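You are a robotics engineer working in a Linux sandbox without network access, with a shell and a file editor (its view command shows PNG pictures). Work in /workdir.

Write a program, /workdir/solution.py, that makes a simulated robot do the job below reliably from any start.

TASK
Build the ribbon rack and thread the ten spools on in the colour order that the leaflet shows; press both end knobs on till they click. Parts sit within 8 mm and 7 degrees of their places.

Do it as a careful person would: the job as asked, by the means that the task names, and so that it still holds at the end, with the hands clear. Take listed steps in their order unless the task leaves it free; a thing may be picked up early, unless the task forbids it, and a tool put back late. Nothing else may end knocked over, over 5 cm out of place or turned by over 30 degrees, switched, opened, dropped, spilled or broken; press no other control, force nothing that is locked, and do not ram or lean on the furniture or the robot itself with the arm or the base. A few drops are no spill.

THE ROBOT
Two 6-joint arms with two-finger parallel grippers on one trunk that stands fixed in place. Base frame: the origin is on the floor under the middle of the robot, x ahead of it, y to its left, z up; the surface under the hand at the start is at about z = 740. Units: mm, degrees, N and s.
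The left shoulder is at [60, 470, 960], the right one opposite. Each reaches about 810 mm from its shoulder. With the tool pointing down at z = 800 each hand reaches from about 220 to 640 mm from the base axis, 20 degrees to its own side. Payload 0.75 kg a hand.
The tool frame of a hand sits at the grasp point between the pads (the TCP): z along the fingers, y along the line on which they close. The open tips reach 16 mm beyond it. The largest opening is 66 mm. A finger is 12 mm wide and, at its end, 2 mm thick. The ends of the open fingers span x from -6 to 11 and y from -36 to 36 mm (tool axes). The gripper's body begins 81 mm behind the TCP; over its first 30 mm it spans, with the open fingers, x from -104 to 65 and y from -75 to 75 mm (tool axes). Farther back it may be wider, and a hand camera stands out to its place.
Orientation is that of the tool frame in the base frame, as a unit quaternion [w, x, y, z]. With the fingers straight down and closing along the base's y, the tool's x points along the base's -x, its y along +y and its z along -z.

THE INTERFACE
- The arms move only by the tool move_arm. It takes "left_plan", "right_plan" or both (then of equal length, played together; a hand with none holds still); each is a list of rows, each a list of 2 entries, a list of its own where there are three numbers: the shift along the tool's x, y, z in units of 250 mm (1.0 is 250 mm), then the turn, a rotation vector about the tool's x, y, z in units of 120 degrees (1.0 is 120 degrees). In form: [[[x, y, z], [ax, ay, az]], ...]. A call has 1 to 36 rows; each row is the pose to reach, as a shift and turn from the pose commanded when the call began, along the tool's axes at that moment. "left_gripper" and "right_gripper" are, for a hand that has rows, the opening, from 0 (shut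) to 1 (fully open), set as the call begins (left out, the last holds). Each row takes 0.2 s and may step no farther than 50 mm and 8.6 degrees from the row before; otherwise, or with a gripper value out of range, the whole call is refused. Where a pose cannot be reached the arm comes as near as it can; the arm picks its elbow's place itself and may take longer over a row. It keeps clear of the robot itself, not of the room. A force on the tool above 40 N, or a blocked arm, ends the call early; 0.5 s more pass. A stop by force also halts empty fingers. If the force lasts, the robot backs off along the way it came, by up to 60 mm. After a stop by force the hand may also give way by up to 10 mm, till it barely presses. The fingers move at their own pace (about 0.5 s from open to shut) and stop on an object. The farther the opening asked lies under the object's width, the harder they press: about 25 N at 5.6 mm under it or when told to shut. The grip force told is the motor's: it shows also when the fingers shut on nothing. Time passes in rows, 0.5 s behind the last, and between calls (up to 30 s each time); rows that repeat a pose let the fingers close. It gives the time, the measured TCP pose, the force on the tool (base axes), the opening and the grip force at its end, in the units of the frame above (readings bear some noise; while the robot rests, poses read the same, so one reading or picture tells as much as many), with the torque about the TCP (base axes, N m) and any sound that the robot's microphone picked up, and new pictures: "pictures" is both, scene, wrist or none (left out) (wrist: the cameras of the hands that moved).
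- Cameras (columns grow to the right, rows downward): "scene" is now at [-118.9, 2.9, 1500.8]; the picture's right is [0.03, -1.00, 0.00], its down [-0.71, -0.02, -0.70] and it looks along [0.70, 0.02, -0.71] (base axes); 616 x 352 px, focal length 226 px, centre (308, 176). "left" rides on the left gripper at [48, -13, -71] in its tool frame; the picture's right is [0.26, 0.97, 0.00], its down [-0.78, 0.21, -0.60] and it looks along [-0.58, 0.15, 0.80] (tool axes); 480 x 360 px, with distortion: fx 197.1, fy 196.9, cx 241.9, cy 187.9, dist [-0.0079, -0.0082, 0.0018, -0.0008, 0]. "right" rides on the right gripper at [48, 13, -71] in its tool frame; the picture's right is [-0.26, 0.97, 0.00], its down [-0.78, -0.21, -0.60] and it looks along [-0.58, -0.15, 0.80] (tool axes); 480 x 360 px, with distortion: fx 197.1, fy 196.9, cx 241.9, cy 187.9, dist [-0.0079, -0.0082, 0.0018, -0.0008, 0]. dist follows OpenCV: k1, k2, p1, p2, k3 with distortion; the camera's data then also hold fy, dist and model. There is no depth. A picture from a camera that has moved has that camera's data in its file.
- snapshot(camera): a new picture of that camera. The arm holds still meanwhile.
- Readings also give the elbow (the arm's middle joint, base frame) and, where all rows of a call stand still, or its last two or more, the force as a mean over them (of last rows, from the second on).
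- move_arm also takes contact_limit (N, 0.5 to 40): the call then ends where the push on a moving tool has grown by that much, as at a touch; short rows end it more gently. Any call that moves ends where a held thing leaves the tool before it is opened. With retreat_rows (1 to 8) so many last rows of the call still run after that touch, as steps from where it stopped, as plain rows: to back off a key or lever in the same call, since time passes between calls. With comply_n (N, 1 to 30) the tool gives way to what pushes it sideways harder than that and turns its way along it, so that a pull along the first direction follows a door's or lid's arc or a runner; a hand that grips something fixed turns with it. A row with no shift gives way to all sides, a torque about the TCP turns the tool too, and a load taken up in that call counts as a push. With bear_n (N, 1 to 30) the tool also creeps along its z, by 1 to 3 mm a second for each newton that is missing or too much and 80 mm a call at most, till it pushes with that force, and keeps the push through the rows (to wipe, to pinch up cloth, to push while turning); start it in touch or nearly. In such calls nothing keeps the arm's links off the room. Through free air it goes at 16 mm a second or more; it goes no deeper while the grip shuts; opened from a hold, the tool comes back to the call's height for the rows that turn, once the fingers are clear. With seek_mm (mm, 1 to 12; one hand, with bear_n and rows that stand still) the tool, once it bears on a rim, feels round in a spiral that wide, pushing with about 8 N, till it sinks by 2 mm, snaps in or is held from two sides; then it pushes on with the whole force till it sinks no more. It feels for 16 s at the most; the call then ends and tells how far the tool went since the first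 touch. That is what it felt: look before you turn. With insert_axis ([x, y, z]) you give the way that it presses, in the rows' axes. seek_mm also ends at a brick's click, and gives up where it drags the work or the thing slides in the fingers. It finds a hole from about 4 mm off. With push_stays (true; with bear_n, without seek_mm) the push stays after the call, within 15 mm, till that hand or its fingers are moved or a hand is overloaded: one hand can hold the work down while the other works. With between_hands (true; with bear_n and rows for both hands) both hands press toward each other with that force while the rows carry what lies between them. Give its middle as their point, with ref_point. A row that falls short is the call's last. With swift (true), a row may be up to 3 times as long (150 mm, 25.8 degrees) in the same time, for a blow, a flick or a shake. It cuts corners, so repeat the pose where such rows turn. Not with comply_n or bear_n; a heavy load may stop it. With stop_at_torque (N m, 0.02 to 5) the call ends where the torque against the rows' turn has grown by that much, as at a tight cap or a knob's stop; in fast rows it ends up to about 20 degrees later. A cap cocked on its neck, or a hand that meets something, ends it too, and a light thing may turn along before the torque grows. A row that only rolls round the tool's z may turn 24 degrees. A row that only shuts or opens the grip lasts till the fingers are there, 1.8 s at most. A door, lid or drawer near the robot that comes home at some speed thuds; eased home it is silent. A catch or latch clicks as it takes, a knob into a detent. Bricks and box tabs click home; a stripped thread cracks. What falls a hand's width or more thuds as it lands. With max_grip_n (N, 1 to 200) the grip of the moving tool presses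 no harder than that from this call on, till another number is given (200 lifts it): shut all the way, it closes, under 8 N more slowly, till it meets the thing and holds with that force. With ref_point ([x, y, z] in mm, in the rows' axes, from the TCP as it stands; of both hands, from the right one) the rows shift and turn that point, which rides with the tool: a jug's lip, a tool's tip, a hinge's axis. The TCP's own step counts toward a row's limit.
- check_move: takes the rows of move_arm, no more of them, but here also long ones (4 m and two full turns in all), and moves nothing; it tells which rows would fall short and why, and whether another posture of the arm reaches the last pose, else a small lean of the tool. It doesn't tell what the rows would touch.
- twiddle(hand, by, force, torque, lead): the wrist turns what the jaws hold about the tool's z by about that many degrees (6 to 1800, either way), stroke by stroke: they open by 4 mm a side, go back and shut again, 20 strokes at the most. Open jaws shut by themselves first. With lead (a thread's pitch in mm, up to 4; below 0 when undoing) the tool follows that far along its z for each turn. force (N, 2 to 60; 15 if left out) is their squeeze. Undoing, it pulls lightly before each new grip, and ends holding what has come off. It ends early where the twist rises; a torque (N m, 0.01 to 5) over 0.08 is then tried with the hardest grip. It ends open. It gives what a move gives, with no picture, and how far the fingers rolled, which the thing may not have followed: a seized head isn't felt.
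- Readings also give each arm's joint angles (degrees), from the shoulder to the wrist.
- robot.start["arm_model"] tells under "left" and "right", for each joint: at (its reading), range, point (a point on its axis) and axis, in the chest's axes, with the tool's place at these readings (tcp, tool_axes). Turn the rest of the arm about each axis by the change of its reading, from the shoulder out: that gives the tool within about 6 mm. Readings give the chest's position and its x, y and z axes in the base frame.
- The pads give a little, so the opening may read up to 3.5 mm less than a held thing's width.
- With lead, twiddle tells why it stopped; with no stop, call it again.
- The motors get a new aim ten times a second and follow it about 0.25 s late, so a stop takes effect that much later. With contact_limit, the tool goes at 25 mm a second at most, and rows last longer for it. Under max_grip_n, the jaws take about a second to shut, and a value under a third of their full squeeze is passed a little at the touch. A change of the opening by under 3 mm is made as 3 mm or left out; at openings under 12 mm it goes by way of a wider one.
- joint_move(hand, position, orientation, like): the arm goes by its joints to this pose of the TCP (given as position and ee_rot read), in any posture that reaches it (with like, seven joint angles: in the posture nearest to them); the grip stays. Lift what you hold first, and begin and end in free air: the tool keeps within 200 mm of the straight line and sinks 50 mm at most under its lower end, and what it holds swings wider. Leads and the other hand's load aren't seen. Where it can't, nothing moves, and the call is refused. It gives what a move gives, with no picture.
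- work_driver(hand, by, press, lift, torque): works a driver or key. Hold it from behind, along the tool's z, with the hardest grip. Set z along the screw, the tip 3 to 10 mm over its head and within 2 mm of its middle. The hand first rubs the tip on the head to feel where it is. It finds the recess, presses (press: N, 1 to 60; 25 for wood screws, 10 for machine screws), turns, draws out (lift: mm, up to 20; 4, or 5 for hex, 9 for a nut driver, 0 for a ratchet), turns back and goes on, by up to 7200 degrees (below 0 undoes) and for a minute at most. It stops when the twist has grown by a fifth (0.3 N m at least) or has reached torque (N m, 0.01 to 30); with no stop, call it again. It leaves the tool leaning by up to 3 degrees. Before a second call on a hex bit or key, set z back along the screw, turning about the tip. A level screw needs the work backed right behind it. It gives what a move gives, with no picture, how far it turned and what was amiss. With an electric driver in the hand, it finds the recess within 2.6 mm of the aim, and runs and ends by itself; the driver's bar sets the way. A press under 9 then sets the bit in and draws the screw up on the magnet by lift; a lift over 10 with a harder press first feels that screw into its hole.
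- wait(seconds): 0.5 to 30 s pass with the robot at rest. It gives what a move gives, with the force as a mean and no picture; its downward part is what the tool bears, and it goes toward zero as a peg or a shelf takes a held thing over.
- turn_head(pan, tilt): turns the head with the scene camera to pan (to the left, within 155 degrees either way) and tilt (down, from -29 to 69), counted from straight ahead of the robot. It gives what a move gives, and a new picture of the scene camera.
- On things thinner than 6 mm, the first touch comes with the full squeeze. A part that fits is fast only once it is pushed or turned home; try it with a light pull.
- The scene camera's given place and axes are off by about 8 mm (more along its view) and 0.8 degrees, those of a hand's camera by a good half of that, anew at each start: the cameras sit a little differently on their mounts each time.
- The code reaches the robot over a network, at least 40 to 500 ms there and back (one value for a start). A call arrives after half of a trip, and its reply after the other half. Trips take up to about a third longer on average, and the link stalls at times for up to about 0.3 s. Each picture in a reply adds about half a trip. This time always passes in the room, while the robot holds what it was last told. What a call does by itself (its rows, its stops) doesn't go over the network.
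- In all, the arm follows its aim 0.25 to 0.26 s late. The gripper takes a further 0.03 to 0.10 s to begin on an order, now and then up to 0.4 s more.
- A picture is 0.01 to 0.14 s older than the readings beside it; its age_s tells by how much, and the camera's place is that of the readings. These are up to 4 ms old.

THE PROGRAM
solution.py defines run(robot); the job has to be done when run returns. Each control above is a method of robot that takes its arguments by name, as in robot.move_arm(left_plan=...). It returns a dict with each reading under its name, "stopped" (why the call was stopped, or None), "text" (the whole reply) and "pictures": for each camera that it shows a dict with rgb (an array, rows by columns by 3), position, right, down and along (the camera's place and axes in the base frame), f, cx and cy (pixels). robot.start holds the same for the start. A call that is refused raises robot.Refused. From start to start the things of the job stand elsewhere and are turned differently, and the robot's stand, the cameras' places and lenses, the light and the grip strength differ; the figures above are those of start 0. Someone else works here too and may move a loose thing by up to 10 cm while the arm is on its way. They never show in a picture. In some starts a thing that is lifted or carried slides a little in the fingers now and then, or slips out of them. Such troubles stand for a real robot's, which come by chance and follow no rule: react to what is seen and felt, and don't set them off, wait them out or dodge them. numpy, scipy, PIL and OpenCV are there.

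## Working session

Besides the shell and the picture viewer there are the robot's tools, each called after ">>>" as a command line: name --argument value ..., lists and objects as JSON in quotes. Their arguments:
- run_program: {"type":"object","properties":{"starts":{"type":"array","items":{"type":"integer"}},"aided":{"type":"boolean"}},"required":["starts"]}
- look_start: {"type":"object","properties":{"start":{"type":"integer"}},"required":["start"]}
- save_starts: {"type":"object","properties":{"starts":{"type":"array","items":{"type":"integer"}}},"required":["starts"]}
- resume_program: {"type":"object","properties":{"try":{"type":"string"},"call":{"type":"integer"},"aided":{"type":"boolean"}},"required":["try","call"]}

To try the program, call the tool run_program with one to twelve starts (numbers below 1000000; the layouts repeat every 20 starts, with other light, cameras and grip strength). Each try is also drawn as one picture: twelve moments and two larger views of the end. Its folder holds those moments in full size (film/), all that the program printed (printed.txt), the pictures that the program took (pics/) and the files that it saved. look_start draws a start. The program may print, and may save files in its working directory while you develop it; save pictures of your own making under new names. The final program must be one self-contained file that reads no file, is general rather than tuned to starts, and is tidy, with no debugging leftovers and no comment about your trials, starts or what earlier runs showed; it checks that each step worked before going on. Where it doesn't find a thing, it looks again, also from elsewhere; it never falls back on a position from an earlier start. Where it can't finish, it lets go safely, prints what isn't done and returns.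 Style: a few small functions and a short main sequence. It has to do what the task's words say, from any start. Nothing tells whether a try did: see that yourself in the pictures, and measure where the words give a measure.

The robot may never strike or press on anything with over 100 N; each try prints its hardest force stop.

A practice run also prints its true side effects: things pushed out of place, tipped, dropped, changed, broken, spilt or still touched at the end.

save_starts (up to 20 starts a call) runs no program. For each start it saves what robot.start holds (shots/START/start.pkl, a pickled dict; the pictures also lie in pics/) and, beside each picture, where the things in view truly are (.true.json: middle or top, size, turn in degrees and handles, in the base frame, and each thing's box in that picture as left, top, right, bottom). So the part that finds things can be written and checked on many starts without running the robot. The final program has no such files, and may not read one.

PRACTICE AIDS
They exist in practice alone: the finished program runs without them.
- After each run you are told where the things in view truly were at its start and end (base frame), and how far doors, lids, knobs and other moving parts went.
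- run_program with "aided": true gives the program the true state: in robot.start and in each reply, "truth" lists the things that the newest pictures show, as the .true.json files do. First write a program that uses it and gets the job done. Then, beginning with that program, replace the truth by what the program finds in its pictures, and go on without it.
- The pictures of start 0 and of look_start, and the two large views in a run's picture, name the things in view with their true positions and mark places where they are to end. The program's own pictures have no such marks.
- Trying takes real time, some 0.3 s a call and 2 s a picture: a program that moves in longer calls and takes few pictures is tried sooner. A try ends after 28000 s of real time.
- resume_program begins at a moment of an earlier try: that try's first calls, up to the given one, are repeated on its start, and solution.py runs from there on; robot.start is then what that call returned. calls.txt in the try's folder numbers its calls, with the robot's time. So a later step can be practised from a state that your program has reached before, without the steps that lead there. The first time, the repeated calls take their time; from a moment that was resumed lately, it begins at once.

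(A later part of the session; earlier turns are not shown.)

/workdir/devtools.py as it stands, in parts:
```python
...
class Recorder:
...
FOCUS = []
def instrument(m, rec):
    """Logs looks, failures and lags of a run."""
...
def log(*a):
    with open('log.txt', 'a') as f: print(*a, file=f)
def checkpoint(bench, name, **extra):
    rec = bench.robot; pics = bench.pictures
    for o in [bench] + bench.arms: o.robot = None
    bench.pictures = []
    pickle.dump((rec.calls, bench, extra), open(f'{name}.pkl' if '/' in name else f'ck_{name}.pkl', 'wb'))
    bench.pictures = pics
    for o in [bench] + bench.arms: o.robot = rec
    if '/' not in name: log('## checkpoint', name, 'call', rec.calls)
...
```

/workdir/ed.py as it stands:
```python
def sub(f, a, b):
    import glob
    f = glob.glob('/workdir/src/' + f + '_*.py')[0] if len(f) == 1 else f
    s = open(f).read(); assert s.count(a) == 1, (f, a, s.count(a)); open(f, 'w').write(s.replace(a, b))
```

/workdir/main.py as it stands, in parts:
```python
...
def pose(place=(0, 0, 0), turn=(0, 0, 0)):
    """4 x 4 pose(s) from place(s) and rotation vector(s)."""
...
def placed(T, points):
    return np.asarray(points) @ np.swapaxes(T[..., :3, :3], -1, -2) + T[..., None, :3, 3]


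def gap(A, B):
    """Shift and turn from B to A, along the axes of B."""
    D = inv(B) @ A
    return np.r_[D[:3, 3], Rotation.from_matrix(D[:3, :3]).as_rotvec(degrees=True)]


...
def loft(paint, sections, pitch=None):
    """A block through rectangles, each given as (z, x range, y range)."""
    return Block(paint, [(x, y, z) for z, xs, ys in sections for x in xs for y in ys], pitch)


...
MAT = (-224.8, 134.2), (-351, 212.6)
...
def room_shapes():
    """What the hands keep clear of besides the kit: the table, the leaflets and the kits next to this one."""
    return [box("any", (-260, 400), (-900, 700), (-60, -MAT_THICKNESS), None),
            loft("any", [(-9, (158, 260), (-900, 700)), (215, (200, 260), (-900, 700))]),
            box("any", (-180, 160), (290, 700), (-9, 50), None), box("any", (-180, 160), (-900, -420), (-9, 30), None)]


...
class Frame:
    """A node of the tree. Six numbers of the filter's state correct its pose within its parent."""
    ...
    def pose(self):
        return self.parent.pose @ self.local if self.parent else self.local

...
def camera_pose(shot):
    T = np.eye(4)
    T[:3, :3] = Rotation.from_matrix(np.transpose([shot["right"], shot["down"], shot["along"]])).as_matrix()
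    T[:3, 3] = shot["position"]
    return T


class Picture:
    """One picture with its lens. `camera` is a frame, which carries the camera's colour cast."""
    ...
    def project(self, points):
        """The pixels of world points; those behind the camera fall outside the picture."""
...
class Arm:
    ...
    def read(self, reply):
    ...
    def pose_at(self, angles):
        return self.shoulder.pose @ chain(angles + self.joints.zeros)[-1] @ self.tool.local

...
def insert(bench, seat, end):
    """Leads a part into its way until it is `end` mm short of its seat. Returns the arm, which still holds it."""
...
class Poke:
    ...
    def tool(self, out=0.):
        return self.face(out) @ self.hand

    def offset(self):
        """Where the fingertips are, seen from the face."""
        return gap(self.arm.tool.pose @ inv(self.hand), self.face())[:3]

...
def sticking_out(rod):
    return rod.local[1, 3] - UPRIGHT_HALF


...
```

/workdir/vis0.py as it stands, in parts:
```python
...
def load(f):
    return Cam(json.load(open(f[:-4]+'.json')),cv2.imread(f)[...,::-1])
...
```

```bash
cd /workdir && cat devtools.py mock.py solution.py show.sh ed.py build.sh playback.py
```

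```text
"""Development helpers: recording, overlays, replay, checkpoints."""
import sys, os, pickle, time, glob, traceback, copy
import numpy as np, cv2
np.set_printoptions(suppress=True, precision=2, linewidth=200)
import re
STD = re.compile(r'^(time|left_|right_|chest|head pan|left joints allow|right joints allow)')
def notes(r): return ' | '.join(l for l in r.get('text', '').split('\n') if not STD.match(l))
def pack(r):
    r = dict(r); r['pictures'] = {k: dict(p, rgb=cv2.imencode('.png', p['rgb'])[1]) for k, p in r.get('pictures', {}).items()}
    return r
def unpack(r):
    r = dict(r); r['pictures'] = {k: dict(p, rgb=cv2.imdecode(p['rgb'], 1)) for k, p in r.get('pictures', {}).items()}
    return r
class Recorder:
    def __init__(s, robot, first=0):
        s.robot, s.start, s.Refused, s.calls = robot, robot.start, robot.Refused, first
        s.file = open('replies.pkl', 'wb'); pickle.dump(('start', {}, pack(robot.start)), s.file); s.reply = robot.start
    def __getattr__(s, name):
        f = getattr(s.robot, name)
        def call(**kw):
            try: r = f(**kw)
            except s.Refused as e:
                print('REFUSED', name, e); raise
            s.calls += 1; s.reply = r
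            pickle.dump((name, kw, pack(r)), s.file); s.file.flush()
            if name != 'snapshot' and (notes(r) or r.get('stopped')): log(f'  [{s.calls}] {name}', {k: v for k, v in kw.items() if 'plan' not in k}, r.get('stopped'), '::', notes(r)[:400])
            return r
        return call
def records(folder):
    f = open(folder + '/replies.pkl', 'rb'); out = []
    while True:
        try: out.append(pickle.load(f))
        except Exception: return out
def overlay(m, fit, name, s=2):
    p = fit.picture
    im = cv2.resize(p.rgb.astype(np.uint8)[..., ::-1], None, fx=s, fy=s, interpolation=cv2.INTER_CUBIC)
    try:
        e = m.Edges(p, fit.belief.bodies(), list(fit.agreement)); e.match(np.full(len(e.owner), 2.))
        good = (e.weights > 0) & (np.linalg.norm(e.found - e.pixels, axis=1) < 1)
        for u, g in zip(e.pixels, good):
            cv2.circle(im, tuple(np.round(((u + .5) * s - .5) * 16).astype(int)), 14, (0, 255, 0) if g else (0, 0, 255), -1, cv2.LINE_AA, 4)
    except Exception as ex: print('overlay', ex)
    if 'head' not in p.camera.name: im = cv2.rotate(im, cv2.ROTATE_180)
    cv2.imwrite(name, im, [cv2.IMWRITE_JPEG_QUALITY, 88])
def brief(fit):
    return ' '.join(f'{b.name.split()[0]}:{n}/{a:.2f}/{fit.colour.get(b, -1):.2f}{"" if b in fit.present else "!" if b in fit.absent else "?"}' for b, (n, a) in fit.agreement.items() if b in fit.absent or b.name == 'kit' or b in FOCUS or 'hand' in getattr(b.parent, 'name', ''))
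FOCUS = []

def instrument(m, rec):
    """Logs looks, failures and lags of a run."""
    os.makedirs('ov', exist_ok=True); os.makedirs('ck', exist_ok=True); lags = []
    observe = m.Bench.observe
    def obs(self, shot, camera):
        t = time.time(); fit = observe(self, shot, camera)
        log(f'[{rec.calls}] {camera.name} {time.time()-t:.1f}s', brief(fit)); overlay(m, fit, f'ov/{rec.calls:03d}.jpg')
        checkpoint(self, 'ck/%03d' % rec.calls)
        return fit
    m.Bench.observe = obs
    follow = m.Arm.follow
    def fol(self, path, *a, **kw):
        before = self.angles; ok = follow(self, path, *a, **kw)
        lags.append((self.side, before, self.aim, self.command, self.angles, self.direction.copy(), self.moved.copy(), ok, len(path)))
        pickle.dump(lags, open('lags.pkl', 'wb'))
        log(f'   [{rec.calls}] {self.side[0]} n{len(path)} miss', (self.pose_at(self.angles)[:3, 3] - self.pose_at(self.aim)[:3, 3]).round(1), 'q', self.angles.round(), 'F', self.force, 'open', self.opening)
        return ok
    m.Arm.follow = fol
    pick = m.pick
    def pk(bench, part, *a, **k):
        FOCUS[:] = [part]; log('== pick', part.name); return pick(bench, part, *a, **k)
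    m.pick = pk
    advance = m.advance
    def adv(bench, arm, seat, end, *a, **k):
        advance(bench, arm, seat, end, *a, **k); log(f'  advance to {end - seat.depth:.0f}: at', np.subtract(seat.error(), (seat.depth, 0, 0)), 'base', m.gap(bench.base.local, np.eye(4))[[0,1,5]], 'F', arm.force)
    m.advance = adv
    feed = m.feed
    def fd(arm, seat, start, distance, *a, **k):
        n = rec.calls; left = feed(arm, seat, start, distance, *a, **k); log(f'  feed {distance:.0f}: left {left:.1f} in {rec.calls - n} calls'); return left
    m.feed = fd
    choose = m.choose
    def ch(bench, part, *a, **k):
        t = time.time(); r = choose(bench, part, *a, **k); log(f'  choose {time.time() - t:.1f}s', r[0].side, 'tool z', (part.pose @ r[1])[:3, 2], 'x', (part.pose @ r[1])[:3, 0], 'at', r[1][:3, 3]); return r
    m.choose = ch
def log(*a):
    with open('log.txt', 'a') as f: print(*a, file=f)
def checkpoint(bench, name, **extra):
    rec = bench.robot; pics = bench.pictures
    for o in [bench] + bench.arms: o.robot = None
    bench.pictures = []
    pickle.dump((rec.calls, bench, extra), open(f'{name}.pkl' if '/' in name else f'ck_{name}.pkl', 'wb'))
    bench.pictures = pics
    for o in [bench] + bench.arms: o.robot = rec
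    if '/' not in name: log('## checkpoint', name, 'call', rec.calls)
def restore(path, rec=None):
    calls, bench, extra = pickle.load(open('/workdir/runs/' + path, 'rb'))
    if rec: rec.calls = calls
    for o in [bench] + bench.arms: o.robot = rec
    bench.arms[1].other, bench.arms[0].other = bench.arms
    return bench
def refresh(m, bench):
    """Gives the parts of an old checkpoint their present models."""
    k = bench.kit
    new = [(bench.upright, m.make_upright(k)), (bench.tie, m.make_tie(k))] + [(r, m.make_rod(k, (0, 0, 0))) for r in bench.rods] + [(r, m.make_knob(k, (0, 0, 0))) for r in bench.knobs] + [(s, m.make_spool(k, c)) for c, s in bench.spools.items()]
    new += [(bench.base, m.Part('base', k, np.eye(4), m.base_shapes())), (k, m.Part('kit', None, np.eye(4), m.kit_shapes() + m.base_shapes()))]
    for old, part in new:
        for key, value in vars(part).items():
            if key not in ('parent', 'local', 'name'): setattr(old, key, value)
    k.shapes = m.kit_shapes(); bench.room.shapes = m.room_shapes()
    for arm in bench.arms: arm.tool.shapes = m.hand_shapes(round(arm.opening))
    return bench
def looks(m, run):
    """Yields (call, bench after the look, picture) of a run."""
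    folder = glob.glob('/workdir/runs/' + run + '*')[0]; R = records(folder); cks = sorted(glob.glob(folder + '/ck/*.pkl'))
    calls = [int(os.path.basename(c)[:-4]) for c in cks]
    with_pictures = [k for k, r in enumerate(R) if k and r[2]['pictures']]
    first = calls[0] - with_pictures[0]
    for call, ck in zip(calls, cks):
        bench = restore(ck.split('/runs/')[1]); r = unpack(R[call - first][2])
        for arm in bench.arms:
            if arm.side in r['pictures']: yield call, bench, m.Picture(r['pictures'][arm.side], arm.camera)
"""Kinematic dry run of the planner on the layouts: mock.py LAYOUT [first step]"""
from devtools import *
import json, types
import main as m
from main import *
def truth(n):
    things = {}
    for f in glob.glob(f'/workdir/shots/{n}/pics/*.true.json'):
        for t in json.load(open(f))['things']: things.setdefault(t['name'], t)
    return things
class Robot:
    class Refused(Exception): pass
    def __init__(s, n):
        s.start = pickle.load(open(f'/workdir/shots/{n}/start.pkl', 'rb')); s.state = dict(s.start, pictures={}, stopped=None, text=''); s.calls = 0; s.width = 0
    def move_arm(s, **kw):
        s.calls += 1
        for side in ('left', 'right'):
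            if side + '_plan' in kw:
                T = Arm.read_pose(types.SimpleNamespace(side=side), s.state); row = kw[side + '_plan'][-1]
                T = T @ pose(np.array(row[0]) * 250, np.array(row[1]) * 120)
                s.state[side + '_position'] = T[:3, 3]; s.state[side + '_ee_rot'] = np.roll(Rotation.from_matrix(T[:3, :3]).as_quat(), 1)
            if side + '_gripper' in kw: s.state[side + '_opening'] = kw[side + '_gripper'] * 66 or s.width
        return dict(s.state, pictures={side: 1 for side in ('left', 'right') if 'pictures' in kw and side + '_plan' in kw})
    def joint_move(s, **kw): return s.state
def dry(n, first=0, shift=None, verbose=True, last=99):
    robot = Robot(n); bench = Bench(robot); things = truth(n); out = []
    say = lambda *a: out.append(' '.join(str(x) for x in a))
    c = np.array([t for k, t in things.items() if 'red' in k][0]['centre']); kit = np.r_[np.round((c[:2] - (554, -161)) / 50) * 50, 0] + (475.25, 157.85, 749)
    move = np.zeros(3) if shift is None else np.r_[shift, 0] + (475.25, 157.85, 749) - kit
    bench.belief.put(bench.kit, pose(kit + move), spread(0, 0))
    u, t = things['white upright'], things['white tie bar']
    bench.belief.put(bench.upright, pose(np.array(u['centre']) - 48.5 * Z + move, (u['yaw'] + 90) * Z), spread(0, 0))
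    bench.belief.put(bench.tie, pose(np.array(t['centre']) + move, (t['yaw'] + 90) * Z) @ turned(X, t['tilt']), spread(0, 0))
    for p in bench.parts: p.shapes = p.model
    for arm in bench.arms: arm.follow(arm.glide([PARKED]))
    m.friction = lambda a, d: 0 * a
    def look(self, arm): arm.shot = None; return types.SimpleNamespace(present=self.parts + [self.kit], absent=[])
    Bench.look = look; m.borne = lambda *a: True; m.squeeze = lambda *a: True; Arm.press = lambda *a: True
    def grasp(bench, arm, part, hold, width):
        robot.width = width; O['grasp'](bench, arm, part, hold, width); robot.width = 0
        k = np.argmin([abs((part.symmetries @ g) - hold).sum((1, 2)).min() for g in part.grips])
        say(f'{arm.side[0].upper()}:w{width:g},z{(arm.tool.pose[:3, 2]).round(1)}'.replace(' ', ''))
    def stance_costs(*a): c = O['stance_costs'](*a); say(f'st{c.min():.1f}'); return c
    def inspect(self): say(f'poke{self.arm.side[0].upper()}{self.cost:.1f}'); O['inspect'](self)
    m.grasp, m.stance_costs, Poke.inspect = grasp, stance_costs, inspect
    for k, (name, step, *args) in enumerate(leaflet(bench)[1:last]):
        t0 = time.time(); out.clear()
        if k < first:
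            if step is fit_upright: bench.belief.attach(bench.upright, bench.base); bench.upright.local = pose(SLOT_FLOOR * Z)
            if step is fit_rod: bench.belief.attach(args[0], bench.upright); args[0].local = pose(args[1] * X); hang(bench, args[0], 0, 0)
            if step is fit_spool: bench.belief.attach(args[1], args[0]); args[1].local = pose((18 - ROD_LENGTH) * Y); args[0].threaded.append(args[1]); shove(bench, args[0], ROD_LENGTH); hang(bench, args[0], 0, 0)
            if step is fit_tie: bench.belief.attach(bench.tie, bench.upright); bench.tie.local = pose((0, -129.5, 63))
            continue
        try: step(bench, *args)
        except Failure as f: say('FAILURE', f); print(n, name, *out, traceback.extract_tb(f.__traceback__)[-3].name, traceback.extract_tb(f.__traceback__)[-2].name); return
        if verbose: print(n, name, *out, f'({time.time() - t0:.0f}s)', flush=True)
    print(n, 'calls', robot.calls)
O = dict(grasp=m.grasp, stance_costs=m.stance_costs, inspect=Poke.inspect)
if __name__ == '__main__':
    for n in sys.argv[1].split(','): dry(int(n), int(sys.argv[2]) if len(sys.argv) > 2 else 0)
import sys; sys.path.insert(0, '/workdir')
from devtools import *
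import main as m
from main import *
def run(robot):
    rec = Recorder(robot); instrument(m, rec)
    bench = refresh(m, restore('029_start0/ck_seen.pkl', rec))
    left, right = bench.arms
    def tips(): log('TIPS', [(rod.local @ (0, -ROD_LENGTH, 0, 1))[:3] for rod in bench.rods], 'knob', knob.local[:3, 3])
    rod, knob = bench.rods[1], bench.knobs[0]
    faces = {left: lambda: rod.pose @ pose(HEAD_LENGTH * Y), right: lambda: rod.pose @ pose(knob.local[:3, 3] - 10.4 * Y) @ turned(Z, 180)}
    P = {}
    for arm, face in faces.items():
        P[arm], c = poke_for(bench, arm, [face() @ pose(15 * Y), face()], [rod, knob]); log(arm.side, c, (face() @ P[arm])[:3, 2], (face() @ P[arm])[:3, 1])
        bench.travel(arm, arm.angles_for(face() @ pose(15 * Y) @ P[arm]), opening=0, look=True); bench.look(arm)
        bench.slide(arm, face() @ pose(4 * Y) @ P[arm], 4, look=True); bench.look(arm)
    for arm, face in faces.items():
        bench.slide(arm, face() @ pose(1 * Y) @ P[arm], 2); arm.settle(1, (inv(P[arm]))[:3, 3])
    checkpoint(bench, 'ready')
    hold = {arm: arm.angles_for(face() @ P[arm]) for arm, face in faces.items()}
    points = {arm: face()[:3, 3] for arm, face in faces.items()}
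    way = rod.pose[:3, 1]
    for force in (3, 6, 9, 12, 16, 20, 24, 28, 32):
        rows, ends = {}, {}
        for arm, sign in ((left, -1), (right, 1)):
            commands = arm.leaning(sign * force * way, points[arm], hold[arm]); rows |= arm.rows(commands); ends[arm] = commands[-1]
        reply = left.call('move_arm', **rows, pictures='wrist')
        ok = [arm.done(reply, ends[arm]) for arm in bench.arms]
        log(force, ok, [k for k in reply if k not in robot.start], *[(gap(arm.tool.pose @ inv(P[arm]), faces[arm]())[:3], arm.force) for arm in bench.arms])
        if 'click' in reply['text'] or not all(ok): log(reply['text']); break
    for force in (force / 2, 0):
        rows = {}
        for arm, sign in ((left, -1), (right, 1)):
            commands = arm.leaning(sign * force * way, points[arm], arm.angles); rows |= arm.rows(commands); ends[arm] = commands[-1]
        reply = left.call('move_arm', **rows); ok = [arm.done(reply, ends[arm]) for arm in bench.arms]
        log(force, ok, *[(gap(arm.tool.pose @ inv(P[arm]), faces[arm]())[:3], arm.force) for arm in bench.arms])
    bench.touched(); bench.belief.loosen(knob, spread((1, 3, 1), 1)); bench.belief.loosen(rod, spread((0, 1, 0), 0))
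    for arm, face in faces.items():
        bench.slide(arm, pose(30 * Z) @ face() @ pose(30 * Y) @ P[arm], 8, opening=OPEN, look=True); bench.look(arm); tips()
    bench.park(right)
    bench.view(left, bench.at(-43, -140, 72), 150, along=(0, 0, -1)); tips()
    checkpoint(bench, 'seen')
#!/bin/sh
# show.sh RUN [from-pattern]
cd /workdir; sed -n "/${2:-.}/,\$p" runs/$1*/log.txt | grep -v '^   \[' | cut -c1-${W:-230}; grep -A30 Traceback runs/$1*/printed.txt | tail -8
def sub(f, a, b):
    import glob
    f = glob.glob('/workdir/src/' + f + '_*.py')[0] if len(f) == 1 else f
    s = open(f).read(); assert s.count(a) == 1, (f, a, s.count(a)); open(f, 'w').write(s.replace(a, b))
#!/bin/sh
cd /workdir && cat src/[a-z]_*.py > main.py && python -c "import main"
"""playback.py RUN : runs that run's solution.py (with the present main.py) against its recorded replies."""
import sys, runpy, shutil
from devtools import *
import devtools
class Done(BaseException): pass
class Playback:
    class Refused(Exception): pass
    def __init__(s, folder):
        s.R = records(folder); s.start = unpack(s.R[0][2]); s.k = 0
    def __getattr__(s, name):
        def call(**kw):
            s.k += 1
            if s.k >= len(s.R): raise Done
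            n, k, r = s.R[s.k]
            if n != name or set(k) != set(kw): print('diverged at', s.k, n, list(k), name, list(kw)); raise Done
            return unpack(r)
        return call
def play(run, source=None):
    folder = os.path.abspath(glob.glob('/workdir/runs/' + run + '*')[0]); robot = Playback(folder)
    shutil.rmtree('/workdir/view/play', ignore_errors=True); os.makedirs('/workdir/view/play'); os.chdir('/workdir/view/play')
    try: runpy.run_path(source or folder + '/solution.py')['run'](robot)
    except Done: pass
if __name__ == '__main__': play(*sys.argv[1:])
```

```bash
cd /workdir && cat t36.py; cat tile.py; python - <<'E'
import json,glob
for n in (0,7):
    for f in glob.glob(f'shots/{n}/pics/*scene*.true.json'):
        for t in json.load(open(f))['things']: print(n,t['name'],t.get('centre'),t.get('size'),t.get('yaw'),t.get('tilt'))
E
```

```text
from devtools import *
import main as m
from main import *
R = records('runs/014_start0'); shot = [unpack(r[2])['pictures']['scene'] for r in R if r[0] == 'turn_head'][0]
p = Picture(shot, Frame('head', None, camera_pose(shot))); K = pose((475.25, 157.85, 749))
im = cv2.resize(p.rgb.astype(np.uint8)[..., ::-1], None, fx=5, fy=5, interpolation=cv2.INTER_CUBIC)
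for lean, c in ((10, (0, 255, 0)), (20, (255, 0, 0)), (32, (0, 0, 255))):
    s, h = 297 * np.sin(np.radians(lean)), 297 * np.cos(np.radians(lean))
    q = p.project(placed(K, [(172, -313, -9), (184, 106, -9), (184 + s, 106, h - 9), (172 + s, -313, h - 9)]))
    cv2.polylines(im, [((q + .5) * 5).astype(np.int32)], True, c, 1)
cv2.imwrite('view/a.jpg', im[200:900, 500:2400])
import cv2,sys,numpy as np
# usage: tile.py out scale cols [-r] files...
out=sys.argv[1]; sc=float(sys.argv[2]); cols=int(sys.argv[3]); fs=sys.argv[4:]
rot=False
if fs[0]=='-r': rot=True; fs=fs[1:]
ims=[]
for f in fs:
    im=cv2.imread(f)
    if rot: im=cv2.rotate(im,cv2.ROTATE_180)
    im=cv2.resize(im,None,fx=sc,fy=sc,interpolation=cv2.INTER_CUBIC if sc>1 else cv2.INTER_AREA)
    cv2.putText(im,f.split('/')[-1][:-4],(3,14),0,0.5,(0,255,255),1)
    ims.append(im)
h=max(i.shape[0] for i in ims); w=max(i.shape[1] for i in ims)
rows=(len(ims)+cols-1)//cols
o=np.zeros((rows*h,cols*w,3),np.uint8)
for k,im in enumerate(ims):
    o[k//cols*h:k//cols*h+im.shape[0],k%cols*w:k%cols*w+im.shape[1]]=im
cv2.imwrite(out,o)
0 white upright [480.0, 251.0, 797.0] [42.0, 140.0, 97.0] -90.0 0
0 headed rod [342.0, 104.0, 767.0] [24.0, 24.0, 189.0] 0.0 90
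0 blue ribbon spool [471.0, -105.0, 772.0] [48.0, 48.0, 20.0] 0.0 90
0 purple ribbon spool [388.0, -161.0, 772.0] [48.0, 48.0, 20.0] 0.0 90
0 pink ribbon spool [554.0, -105.0, 772.0] [48.0, 48.0, 20.0] 0.0 90
0 grey ribbon spool [388.0, -49.0, 772.0] [48.0, 48.0, 20.0] 0.0 90
0 black ribbon spool [305.0, -105.0, 772.0] [48.0, 48.0, 20.0] 0.0 90
0 headed rod [286.0, 104.0, 767.0] [24.0, 24.0, 189.0] 0.0 90
0 red ribbon spool [554.0, -161.0, 772.0] [48.0, 48.0, 20.0] 0.0 90
0 orange ribbon spool [305.0, -49.0, 772.0] [48.0, 48.0, 20.0] 0.0 90
0 yellow ribbon spool [471.0, -161.0, 772.0] [48.0, 48.0, 20.0] 0.0 90
0 green ribbon spool [305.0, -161.0, 772.0] [48.0, 48.0, 20.0] 0.0 90
0 teal ribbon spool [388.0, -105.0, 772.0] [48.0, 48.0, 20.0] 0.0 90
0 white tie bar [400.0, 340.0, 765.0] [8.0, 120.0, 32.0] 35.0 0
0 brown end knob [325.0, 330.0, 761.0] [24.0, 24.0, 21.0] 0.0 90
0 brown end knob [325.0, 267.0, 761.0] [24.0, 24.0, 21.0] 0.0 90
7 white upright [480.0, 351.0, 797.0] [42.0, 140.0, 97.0] -90.0 0
7 headed rod [342.0, 204.0, 767.0] [24.0, 24.0, 189.0] 0.0 90
7 blue ribbon spool [471.0, -5.0, 772.0] [48.0, 48.0, 20.0] 0.0 90
7 purple ribbon spool [388.0, -61.0, 772.0] [48.0, 48.0, 20.0] 0.0 90
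7 pink ribbon spool [554.0, -5.0, 772.0] [48.0, 48.0, 20.0] 0.0 90
7 grey ribbon spool [388.0, 51.0, 772.0] [48.0, 48.0, 20.0] 0.0 90
7 black ribbon spool [305.0, -5.0, 772.0] [48.0, 48.0, 20.0] 0.0 90
7 headed rod [286.0, 204.0, 767.0] [24.0, 24.0, 189.0] 0.0 90
7 red ribbon spool [554.0, -61.0, 772.0] [48.0, 48.0, 20.0] 0.0 90
7 orange ribbon spool [305.0, 51.0, 772.0] [48.0, 48.0, 20.0] 0.0 90
7 yellow ribbon spool [471.0, -61.0, 772.0] [48.0, 48.0, 20.0] 0.0 90
7 green ribbon spool [305.0, -61.0, 772.0] [48.0, 48.0, 20.0] 0.0 90
7 teal ribbon spool [388.0, -5.0, 772.0] [48.0, 48.0, 20.0] 0.0 90
7 white tie bar [604.0, 251.0, 765.0] [8.0, 120.0, 32.0] -178.0 0
7 brown end knob [325.0, 430.0, 761.0] [24.0, 24.0, 21.0] 0.0 90
7 brown end knob [325.0, 367.0, 761.0] [24.0, 24.0, 21.0] 0.0 90
```

```bash
cd /workdir && cat > t37.py <<'E'
from devtools import *
import json
import main as m
from main import *
ims=[]
for n in (0,7,9,14,5,1):
    st=pickle.load(open(f'shots/{n}/start.pkl','rb')); shot=st['pictures']['scene']
    things={}
    for f in glob.glob(f'shots/{n}/pics/*.true.json'):
        for t in json.load(open(f))['things']: things.setdefault(t['name'],t)
    c=np.array([t for k,t in things.items() if 'red' in k][0]['centre']); kit=np.r_[np.round((c[:2]-(554,-161))/50)*50,0]+(475.25,157.85,749)
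    p = Picture(shot, Frame('head', None, camera_pose(shot))); K = pose(kit)
    im = cv2.resize(p.rgb.astype(np.uint8)[..., ::-1], None, fx=3, fy=3, interpolation=cv2.INTER_CUBIC)
    s, h = 297 * np.sin(np.radians(30)), 297 * np.cos(np.radians(30))
    for q in ([(178, -313, -9), (178, 106, -9), (178 + s, 106, h - 9), (178 + s, -313, h - 9)], [(MAT[0][0],MAT[1][0],0),(MAT[0][1],MAT[1][0],0),(MAT[0][1],MAT[1][1],0),(MAT[0][0],MAT[1][1],0)]):
        q = p.project(placed(K, q)); cv2.polylines(im, [((q + .5) * 3).astype(np.int32)], True, (0,0,255), 1)
    ims.append(im[150:750,450:1400])
cv2.imwrite('view/a.jpg', np.vstack([np.hstack(ims[k:k+2]) for k in (0,2,4)]))
E
python t37.py
```

```text
(no output)
```

View /workdir/view/a.jpg

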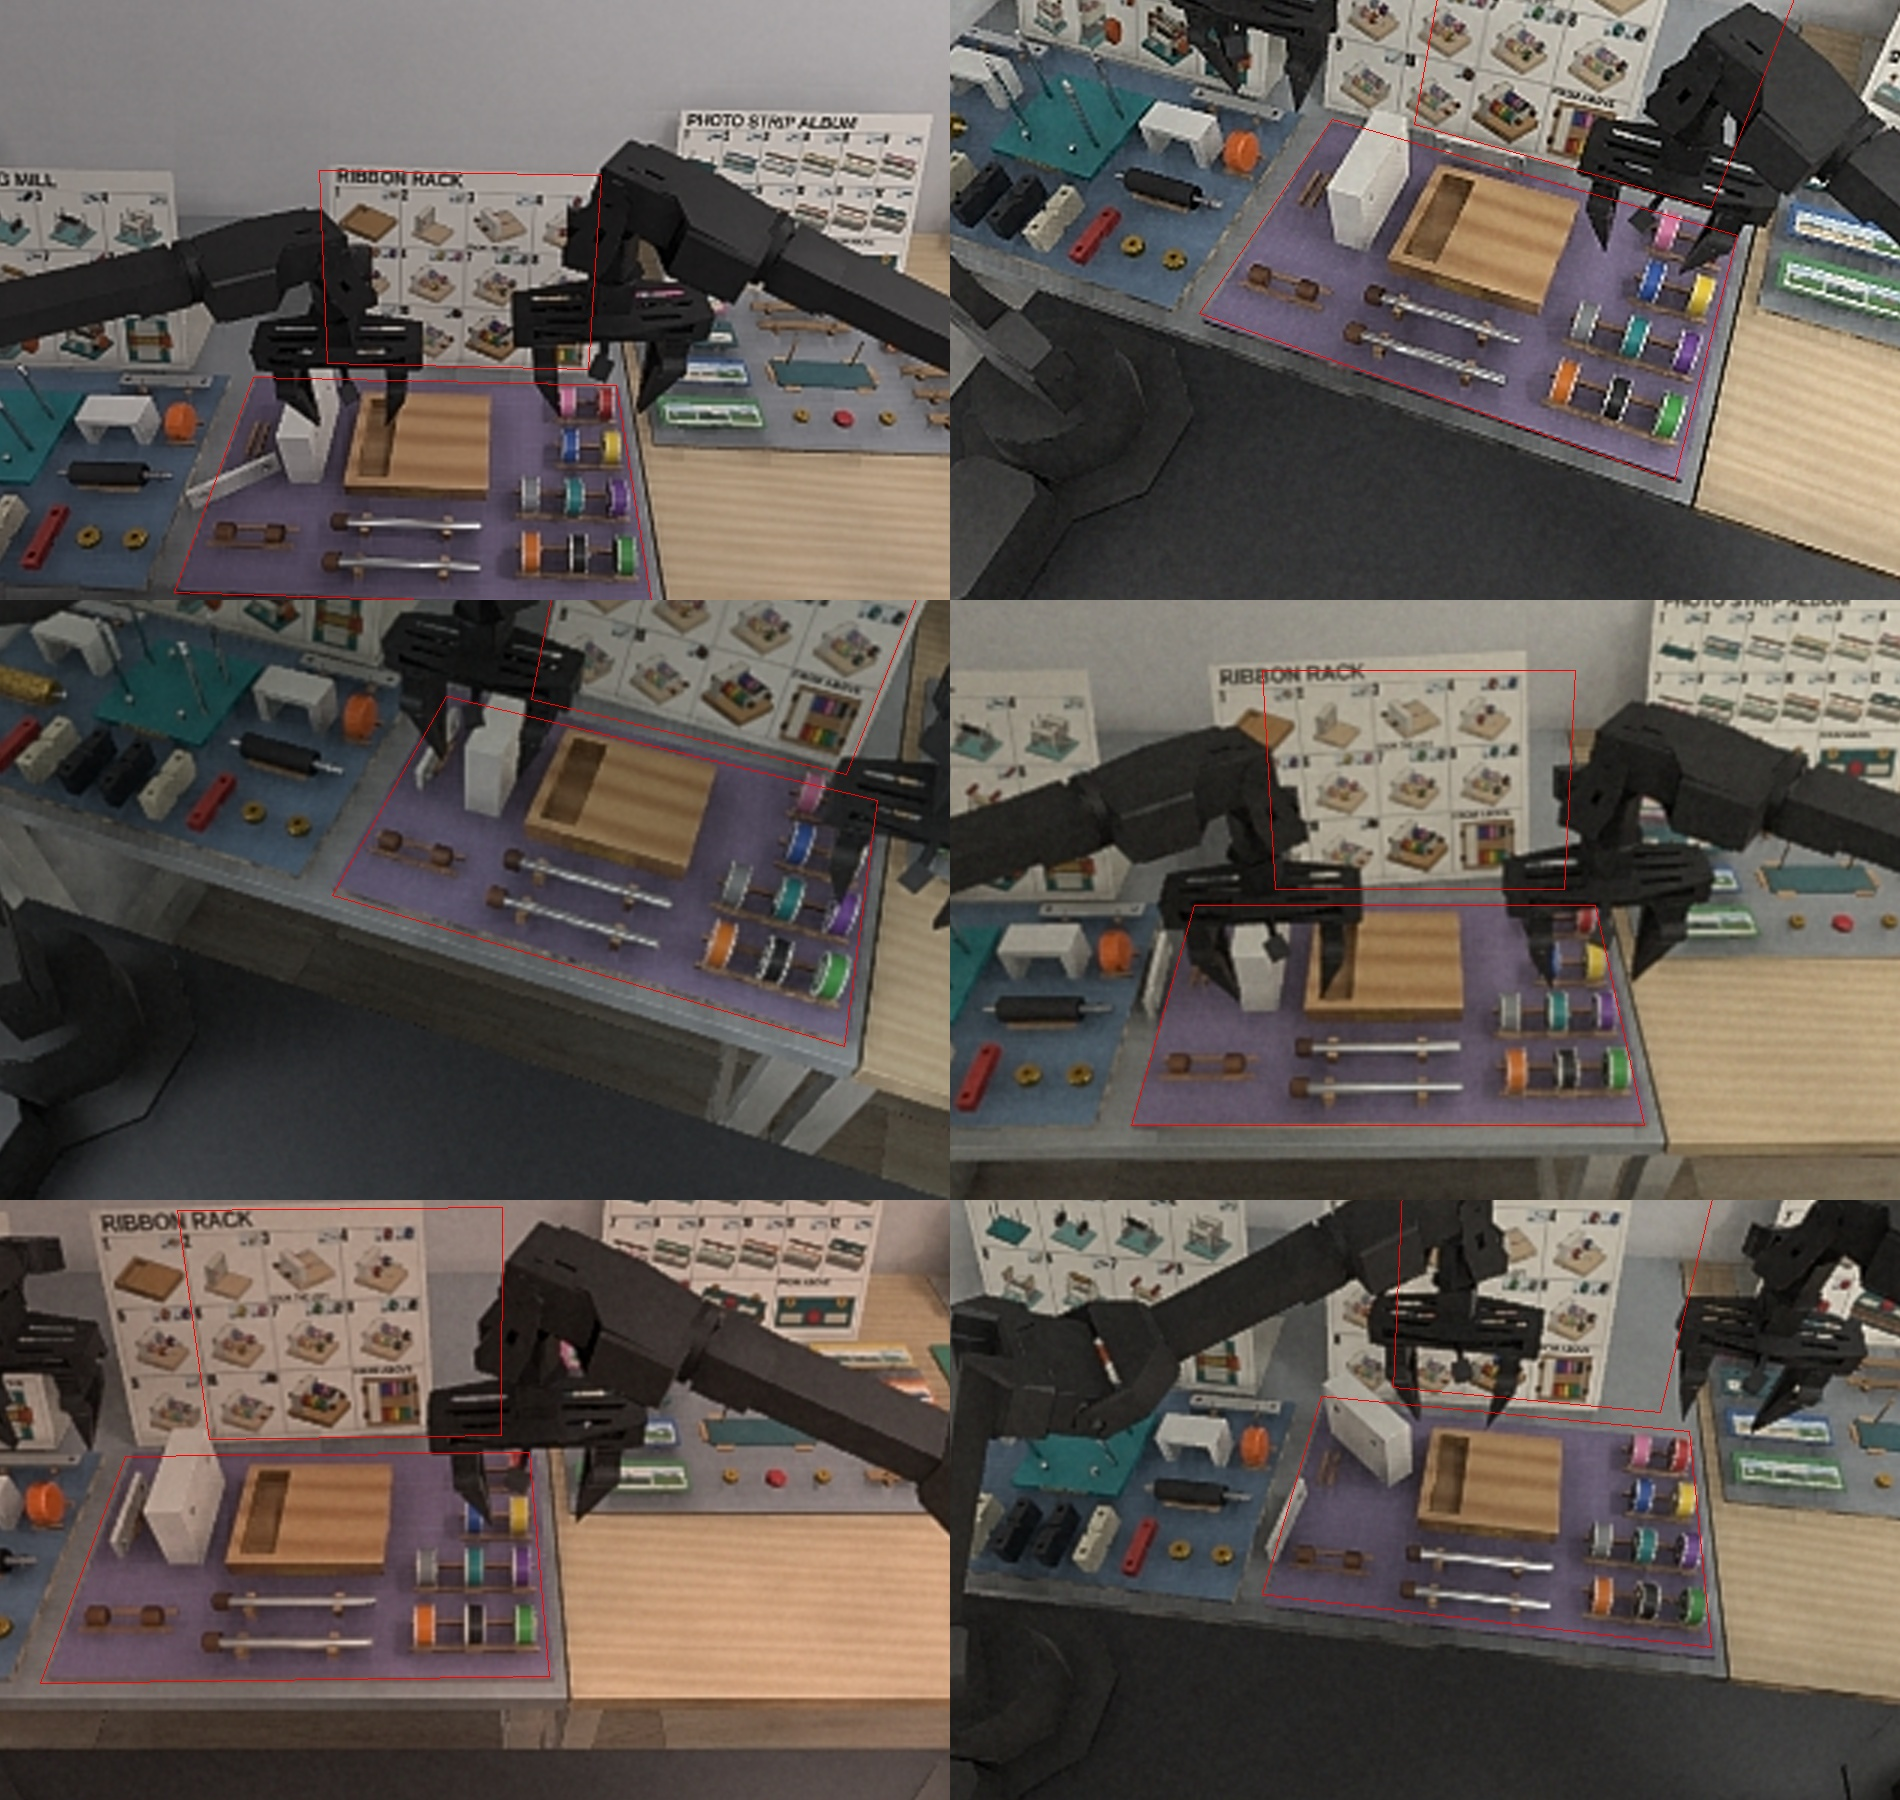

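```bash
cd /workdir && python - <<'E'
from ed import sub
sub('a', '''loft("any", [(-9, (158, 260), (-900, 700)), (215, (200, 260), (-900, 700))]),''', '''loft("any", [(-9, (155, 330), (-900, 700)), (250, (275, 330), (-900, 700))]),''')
s=open('devtools.py').read()
a=s.index("    feed = m.feed"); b=s.index("    choose = m.choose")
s=s[:a]+'''    def wrap(owner, name, before=None, after=None):
        f = getattr(owner, name)
        def g(*a, **k):
            n, t = rec.calls, time.time()
            if before: before(*a, **k)
            try: r = f(*a, **k)
            except m.Failure as e:
                if not getattr(e, 'told', 0): e.told = 1; log(f'!! [{rec.calls}] FAILURE in {name}: {e} @', [x.name for x in traceback.extract_tb(e.__traceback__) if x.name not in ('g', 'fol', 'adv', 'ch', 'pk')])
                raise
            if after: log(f'  [{n}-{rec.calls}] {name}', after(r, *a, **k))
            return r
        setattr(owner, name, g)
    def focus(part, text): FOCUS[:] = [part]; log(text, part.name)
    wrap(m, 'feed', after=lambda r, arm, start, stroke, *a: f'{np.linalg.norm(stroke):.0f}: left {r:.1f}')
    wrap(m, 'borne', after=lambda r, arm, slack: r)
    wrap(m, 'squeeze', after=lambda r, *a: r)
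    wrap(m, 'grasp', after=lambda r, bench, arm, part, *a: (arm.side, arm.opening))
    wrap(m, 'hand_over', lambda bench, giver, goals: log('== hand over', giver.held.name), lambda r, *a: r.side)
    wrap(m, 'put_down', lambda bench, arm: log('== put down', arm.held.name))
    wrap(m, 'push_home', lambda bench, rod: focus(rod, '== push home'), lambda r, bench, rod: round(m.sticking_out(rod), 1))
    wrap(m.Bench, 'find', lambda bench, part: focus(part, '== find'), lambda r, bench, part: m.gap(part.pose, bench.kit.pose))
    wrap(m.Bench, 'locate', after=lambda r, bench, part, *a: (m.gap(r[0], bench.kit.pose), round(r[1], 2)))
    wrap(m.Bench, 'confirm', lambda bench, part: FOCUS.__setitem__(slice(None), [part]), lambda r, bench, part: (part.name, r, m.gap(part.local, np.eye(4))))
    wrap(m.Poke, 'approach', after=lambda r, poke: (poke.arm.side, round(poke.cost, 1), poke.tool()[:3, 2], poke.offset()))
    wrap(m, 'recover', lambda bench: log('== recover'))
    together = m.together
    def tog(commands):
        r = together(commands); log(f'  [{rec.calls}] together', repr(r), *[(arm.force, m.gap(arm.tool.pose, arm.pose_at(arm.aim))[:3]) for arm in commands]); return r
    m.together = tog
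    for name in [n for n in dir(m) if n.startswith('fit_') or n == 'survey']:
        def before(bench, *a, name=name):
            checkpoint(bench, f'step{rec.calls:03d}'); log('#####', name, *[getattr(x, 'name', x) for x in a], 'time', rec.reply['time'])
        wrap(m, name, before)
'''+s[b:]
open('devtools.py','w').write(s)
E
./build.sh && cat > full.py <<'E'
import sys; sys.path.insert(0, '/workdir')
from devtools import *
import main as m
def run(robot):
    rec = Recorder(robot); instrument(m, rec)
    m.run(rec)
    log('END', rec.calls, rec.reply['time'])
E
cp full.py solution.py; OMP_NUM_THREADS=1 python mock.py 0
```

```text
0 upright L:w42,z[0.0.-1.] st0.0 (0s)
0 far rod L:w11,z[0.3-0.-1.] st0.1 pokeL0.8 (1s)
0 near rod L:w11,z[0.-0.-1.] st0.1 pokeL0.8 (1s)
0 red spool R:w47,z[-0.0.3-1.] st0.1 (1s)
0 blue spool R:w47,z[0.0.5-0.9] st0.1 (0s)
0 orange spool R:w47,z[0.0.3-1.] st0.4 (1s)
0 purple spool R:w47,z[0.0.5-0.9] st0.6 (1s)
0 yellow spool R:w47,z[0.0.3-1.] st0.4 (1s)
0 pink spool R:w47,z[0.0.5-0.9] st0.6 (1s)
0 green spool R:w47,z[-0.-0.3-1.] st0.5 (1s)
0 grey spool R:w47,z[0.0.5-0.9] st0.6 (1s)
0 teal spool R:w47,z[0.0.3-1.] st0.4 (1s)
0 black spool L:w47,z[-0.-0.5-0.9] st0.6 (1s)
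0 tie bar pokeL0.8 pokeL0.8 L:w7.6,z[-0.20.3-0.9] st0.6 (2s)
0 far knob pokeL0.8 L:w20,z[-0.30.-1.] stinf R:w24,z[0.30.9-0.3] st0.5 pokeL0.8 pokeR1.2 (7s)
0 near knob pokeL0.8 L:w24,z[0.-0.-1.] st1.0 pokeL0.8 pokeR1.2 (4s)
0 calls 326
```

>>> run_program --starts '[0,8]'

```text
start 0: the program ran to its end; ended at 347 s after 135 calls; force stops 0; side effects: ribbon rod1 is still touched; picture: runs/031_start0/film.png
truly, at the start (base frame, mm): white upright middle [480.0, 251.0, 797.0], turned -90.0 degrees; headed rod middle [342.0, 104.0, 767.0], turned 0.0 degrees; blue ribbon spool middle [471.0, -105.0, 772.0], turned 0.0 degrees; purple ribbon spool middle [388.0, -161.0, 772.0], turned 0.0 degrees; pink ribbon spool middle [554.0, -105.0, 772.0], turned 0.0 degrees; grey ribbon spool middle [388.0, -49.0, 772.0], turned 0.0 degrees; black ribbon spool middle [305.0, -105.0, 772.0], turned 0.0 degrees; headed rod middle [286.0, 104.0, 767.0], turned 0.0 degrees; red ribbon spool middle [554.0, -161.0, 772.0], turned 0.0 degrees; orange ribbon spool middle [305.0, -49.0, 772.0], turned 0.0 degrees; yellow ribbon spool middle [471.0, -161.0, 772.0], turned 0.0 degrees; green ribbon spool middle [305.0, -161.0, 772.0], turned 0.0 degrees; teal ribbon spool middle [388.0, -105.0, 772.0], turned 0.0 degrees; white tie bar middle [400.0, 340.0, 765.0], turned 35.0 degrees; brown end knob middle [325.0, 330.0, 761.0], turned 0.0 degrees; brown end knob middle [325.0, 267.0, 761.0], turned 0.0 degrees
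truly, at the end (base frame, mm): white upright middle [476.0, 157.0, 804.0], turned 90.0 degrees; headed rod middle [519.0, 104.0, 824.0], turned 175.0 degrees; blue ribbon spool middle [471.0, -106.0, 772.0], turned 0.0 degrees; purple ribbon spool middle [388.0, -162.0, 772.0], turned 0.0 degrees; pink ribbon spool middle [554.0, -106.0, 772.0], turned 0.0 degrees; grey ribbon spool middle [388.0, -50.0, 772.0], turned 0.0 degrees; black ribbon spool middle [305.0, -106.0, 772.0], turned 0.0 degrees; headed rod middle [434.0, 287.0, 823.0], turned -2.0 degrees; red ribbon spool middle [554.0, -162.0, 772.0], turned 0.0 degrees; orange ribbon spool middle [305.0, -50.0, 772.0], turned 0.0 degrees; yellow ribbon spool middle [471.0, -162.0, 772.0], turned 0.0 degrees; green ribbon spool middle [305.0, -162.0, 772.0], turned 0.0 degrees; teal ribbon spool middle [388.0, -106.0, 772.0], turned 0.0 degrees; white tie bar middle [400.0, 340.0, 765.0], turned 35.0 degrees; brown end knob middle [325.0, 330.0, 761.0], turned 0.0 degrees; brown end knob middle [325.0, 267.0, 761.0], turned 0.0 degrees
Trying again: the rod catches in its hole.
Trying again: the rod catches in its hole.
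Trying again: no hand reaches there.
Trying again: no hand reaches there.
Stopped, since no hand reaches there. Not done: near rod, red spool, blue spool, orange spool, purple spool, yellow spool, pink spool, green spool, grey spool, teal spool, black spool, tie bar, far knob, near knob.
The left hand is not clear: no hand reaches there.

start 8: the program ran to its end; ended at 1113 s after 452 calls; force stops 0; side effects: none; picture: runs/031_start8/film.png
truly, at the start (base frame, mm): white upright middle [480.0, 251.0, 797.0], turned -90.0 degrees; headed rod middle [342.0, 104.0, 767.0], turned 0.0 degrees; blue ribbon spool middle [471.0, -105.0, 772.0], turned 0.0 degrees; purple ribbon spool middle [388.0, -161.0, 772.0], turned 0.0 degrees; pink ribbon spool middle [554.0, -105.0, 772.0], turned 0.0 degrees; grey ribbon spool middle [388.0, -49.0, 772.0], turned 0.0 degrees; black ribbon spool middle [305.0, -105.0, 772.0], turned 0.0 degrees; headed rod middle [286.0, 104.0, 767.0], turned 0.0 degrees; red ribbon spool middle [554.0, -161.0, 772.0], turned 0.0 degrees; orange ribbon spool middle [305.0, -49.0, 772.0], turned 0.0 degrees; yellow ribbon spool middle [471.0, -161.0, 772.0], turned 0.0 degrees; green ribbon spool middle [305.0, -161.0, 772.0], turned 0.0 degrees; teal ribbon spool middle [388.0, -105.0, 772.0], turned 0.0 degrees; white tie bar middle [372.0, 310.0, 765.0], turned -14.0 degrees; brown end knob middle [325.0, 330.0, 761.0], turned 0.0 degrees; brown end knob middle [325.0, 267.0, 761.0], turned 0.0 degrees
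truly, at the end (base frame, mm): white upright middle [475.0, 156.0, 805.0], turned 90.0 degrees; headed rod middle [518.0, 103.0, 823.0], turned 166.0 degrees; blue ribbon spool middle [518.0, 121.0, 821.0], turned 4.0 degrees; purple ribbon spool middle [518.0, 101.0, 820.0], turned 1.0 degrees; pink ribbon spool middle [519.0, 81.0, 819.0], turned 3.0 degrees; grey ribbon spool middle [519.0, 61.0, 819.0], turned 4.0 degrees; black ribbon spool middle [519.0, 41.0, 818.0], turned 1.0 degrees; headed rod middle [432.0, 104.0, 823.0], turned 4.0 degrees; red ribbon spool middle [432.0, 122.0, 821.0], turned 74.0 degrees; orange ribbon spool middle [432.0, 102.0, 820.0], turned 1.0 degrees; yellow ribbon spool middle [432.0, 82.0, 819.0], turned 8.0 degrees; green ribbon spool middle [431.0, 62.0, 819.0], turned 172.0 degrees; teal ribbon spool middle [432.0, 42.0, 818.0], turned 175.0 degrees; white tie bar middle [475.0, 27.0, 819.0], turned -90.0 degrees; brown end knob middle [432.0, 13.0, 820.0], turned 3.0 degrees; brown end knob middle [518.0, 12.0, 820.0], turned -178.0 degrees
The rack is built.
```

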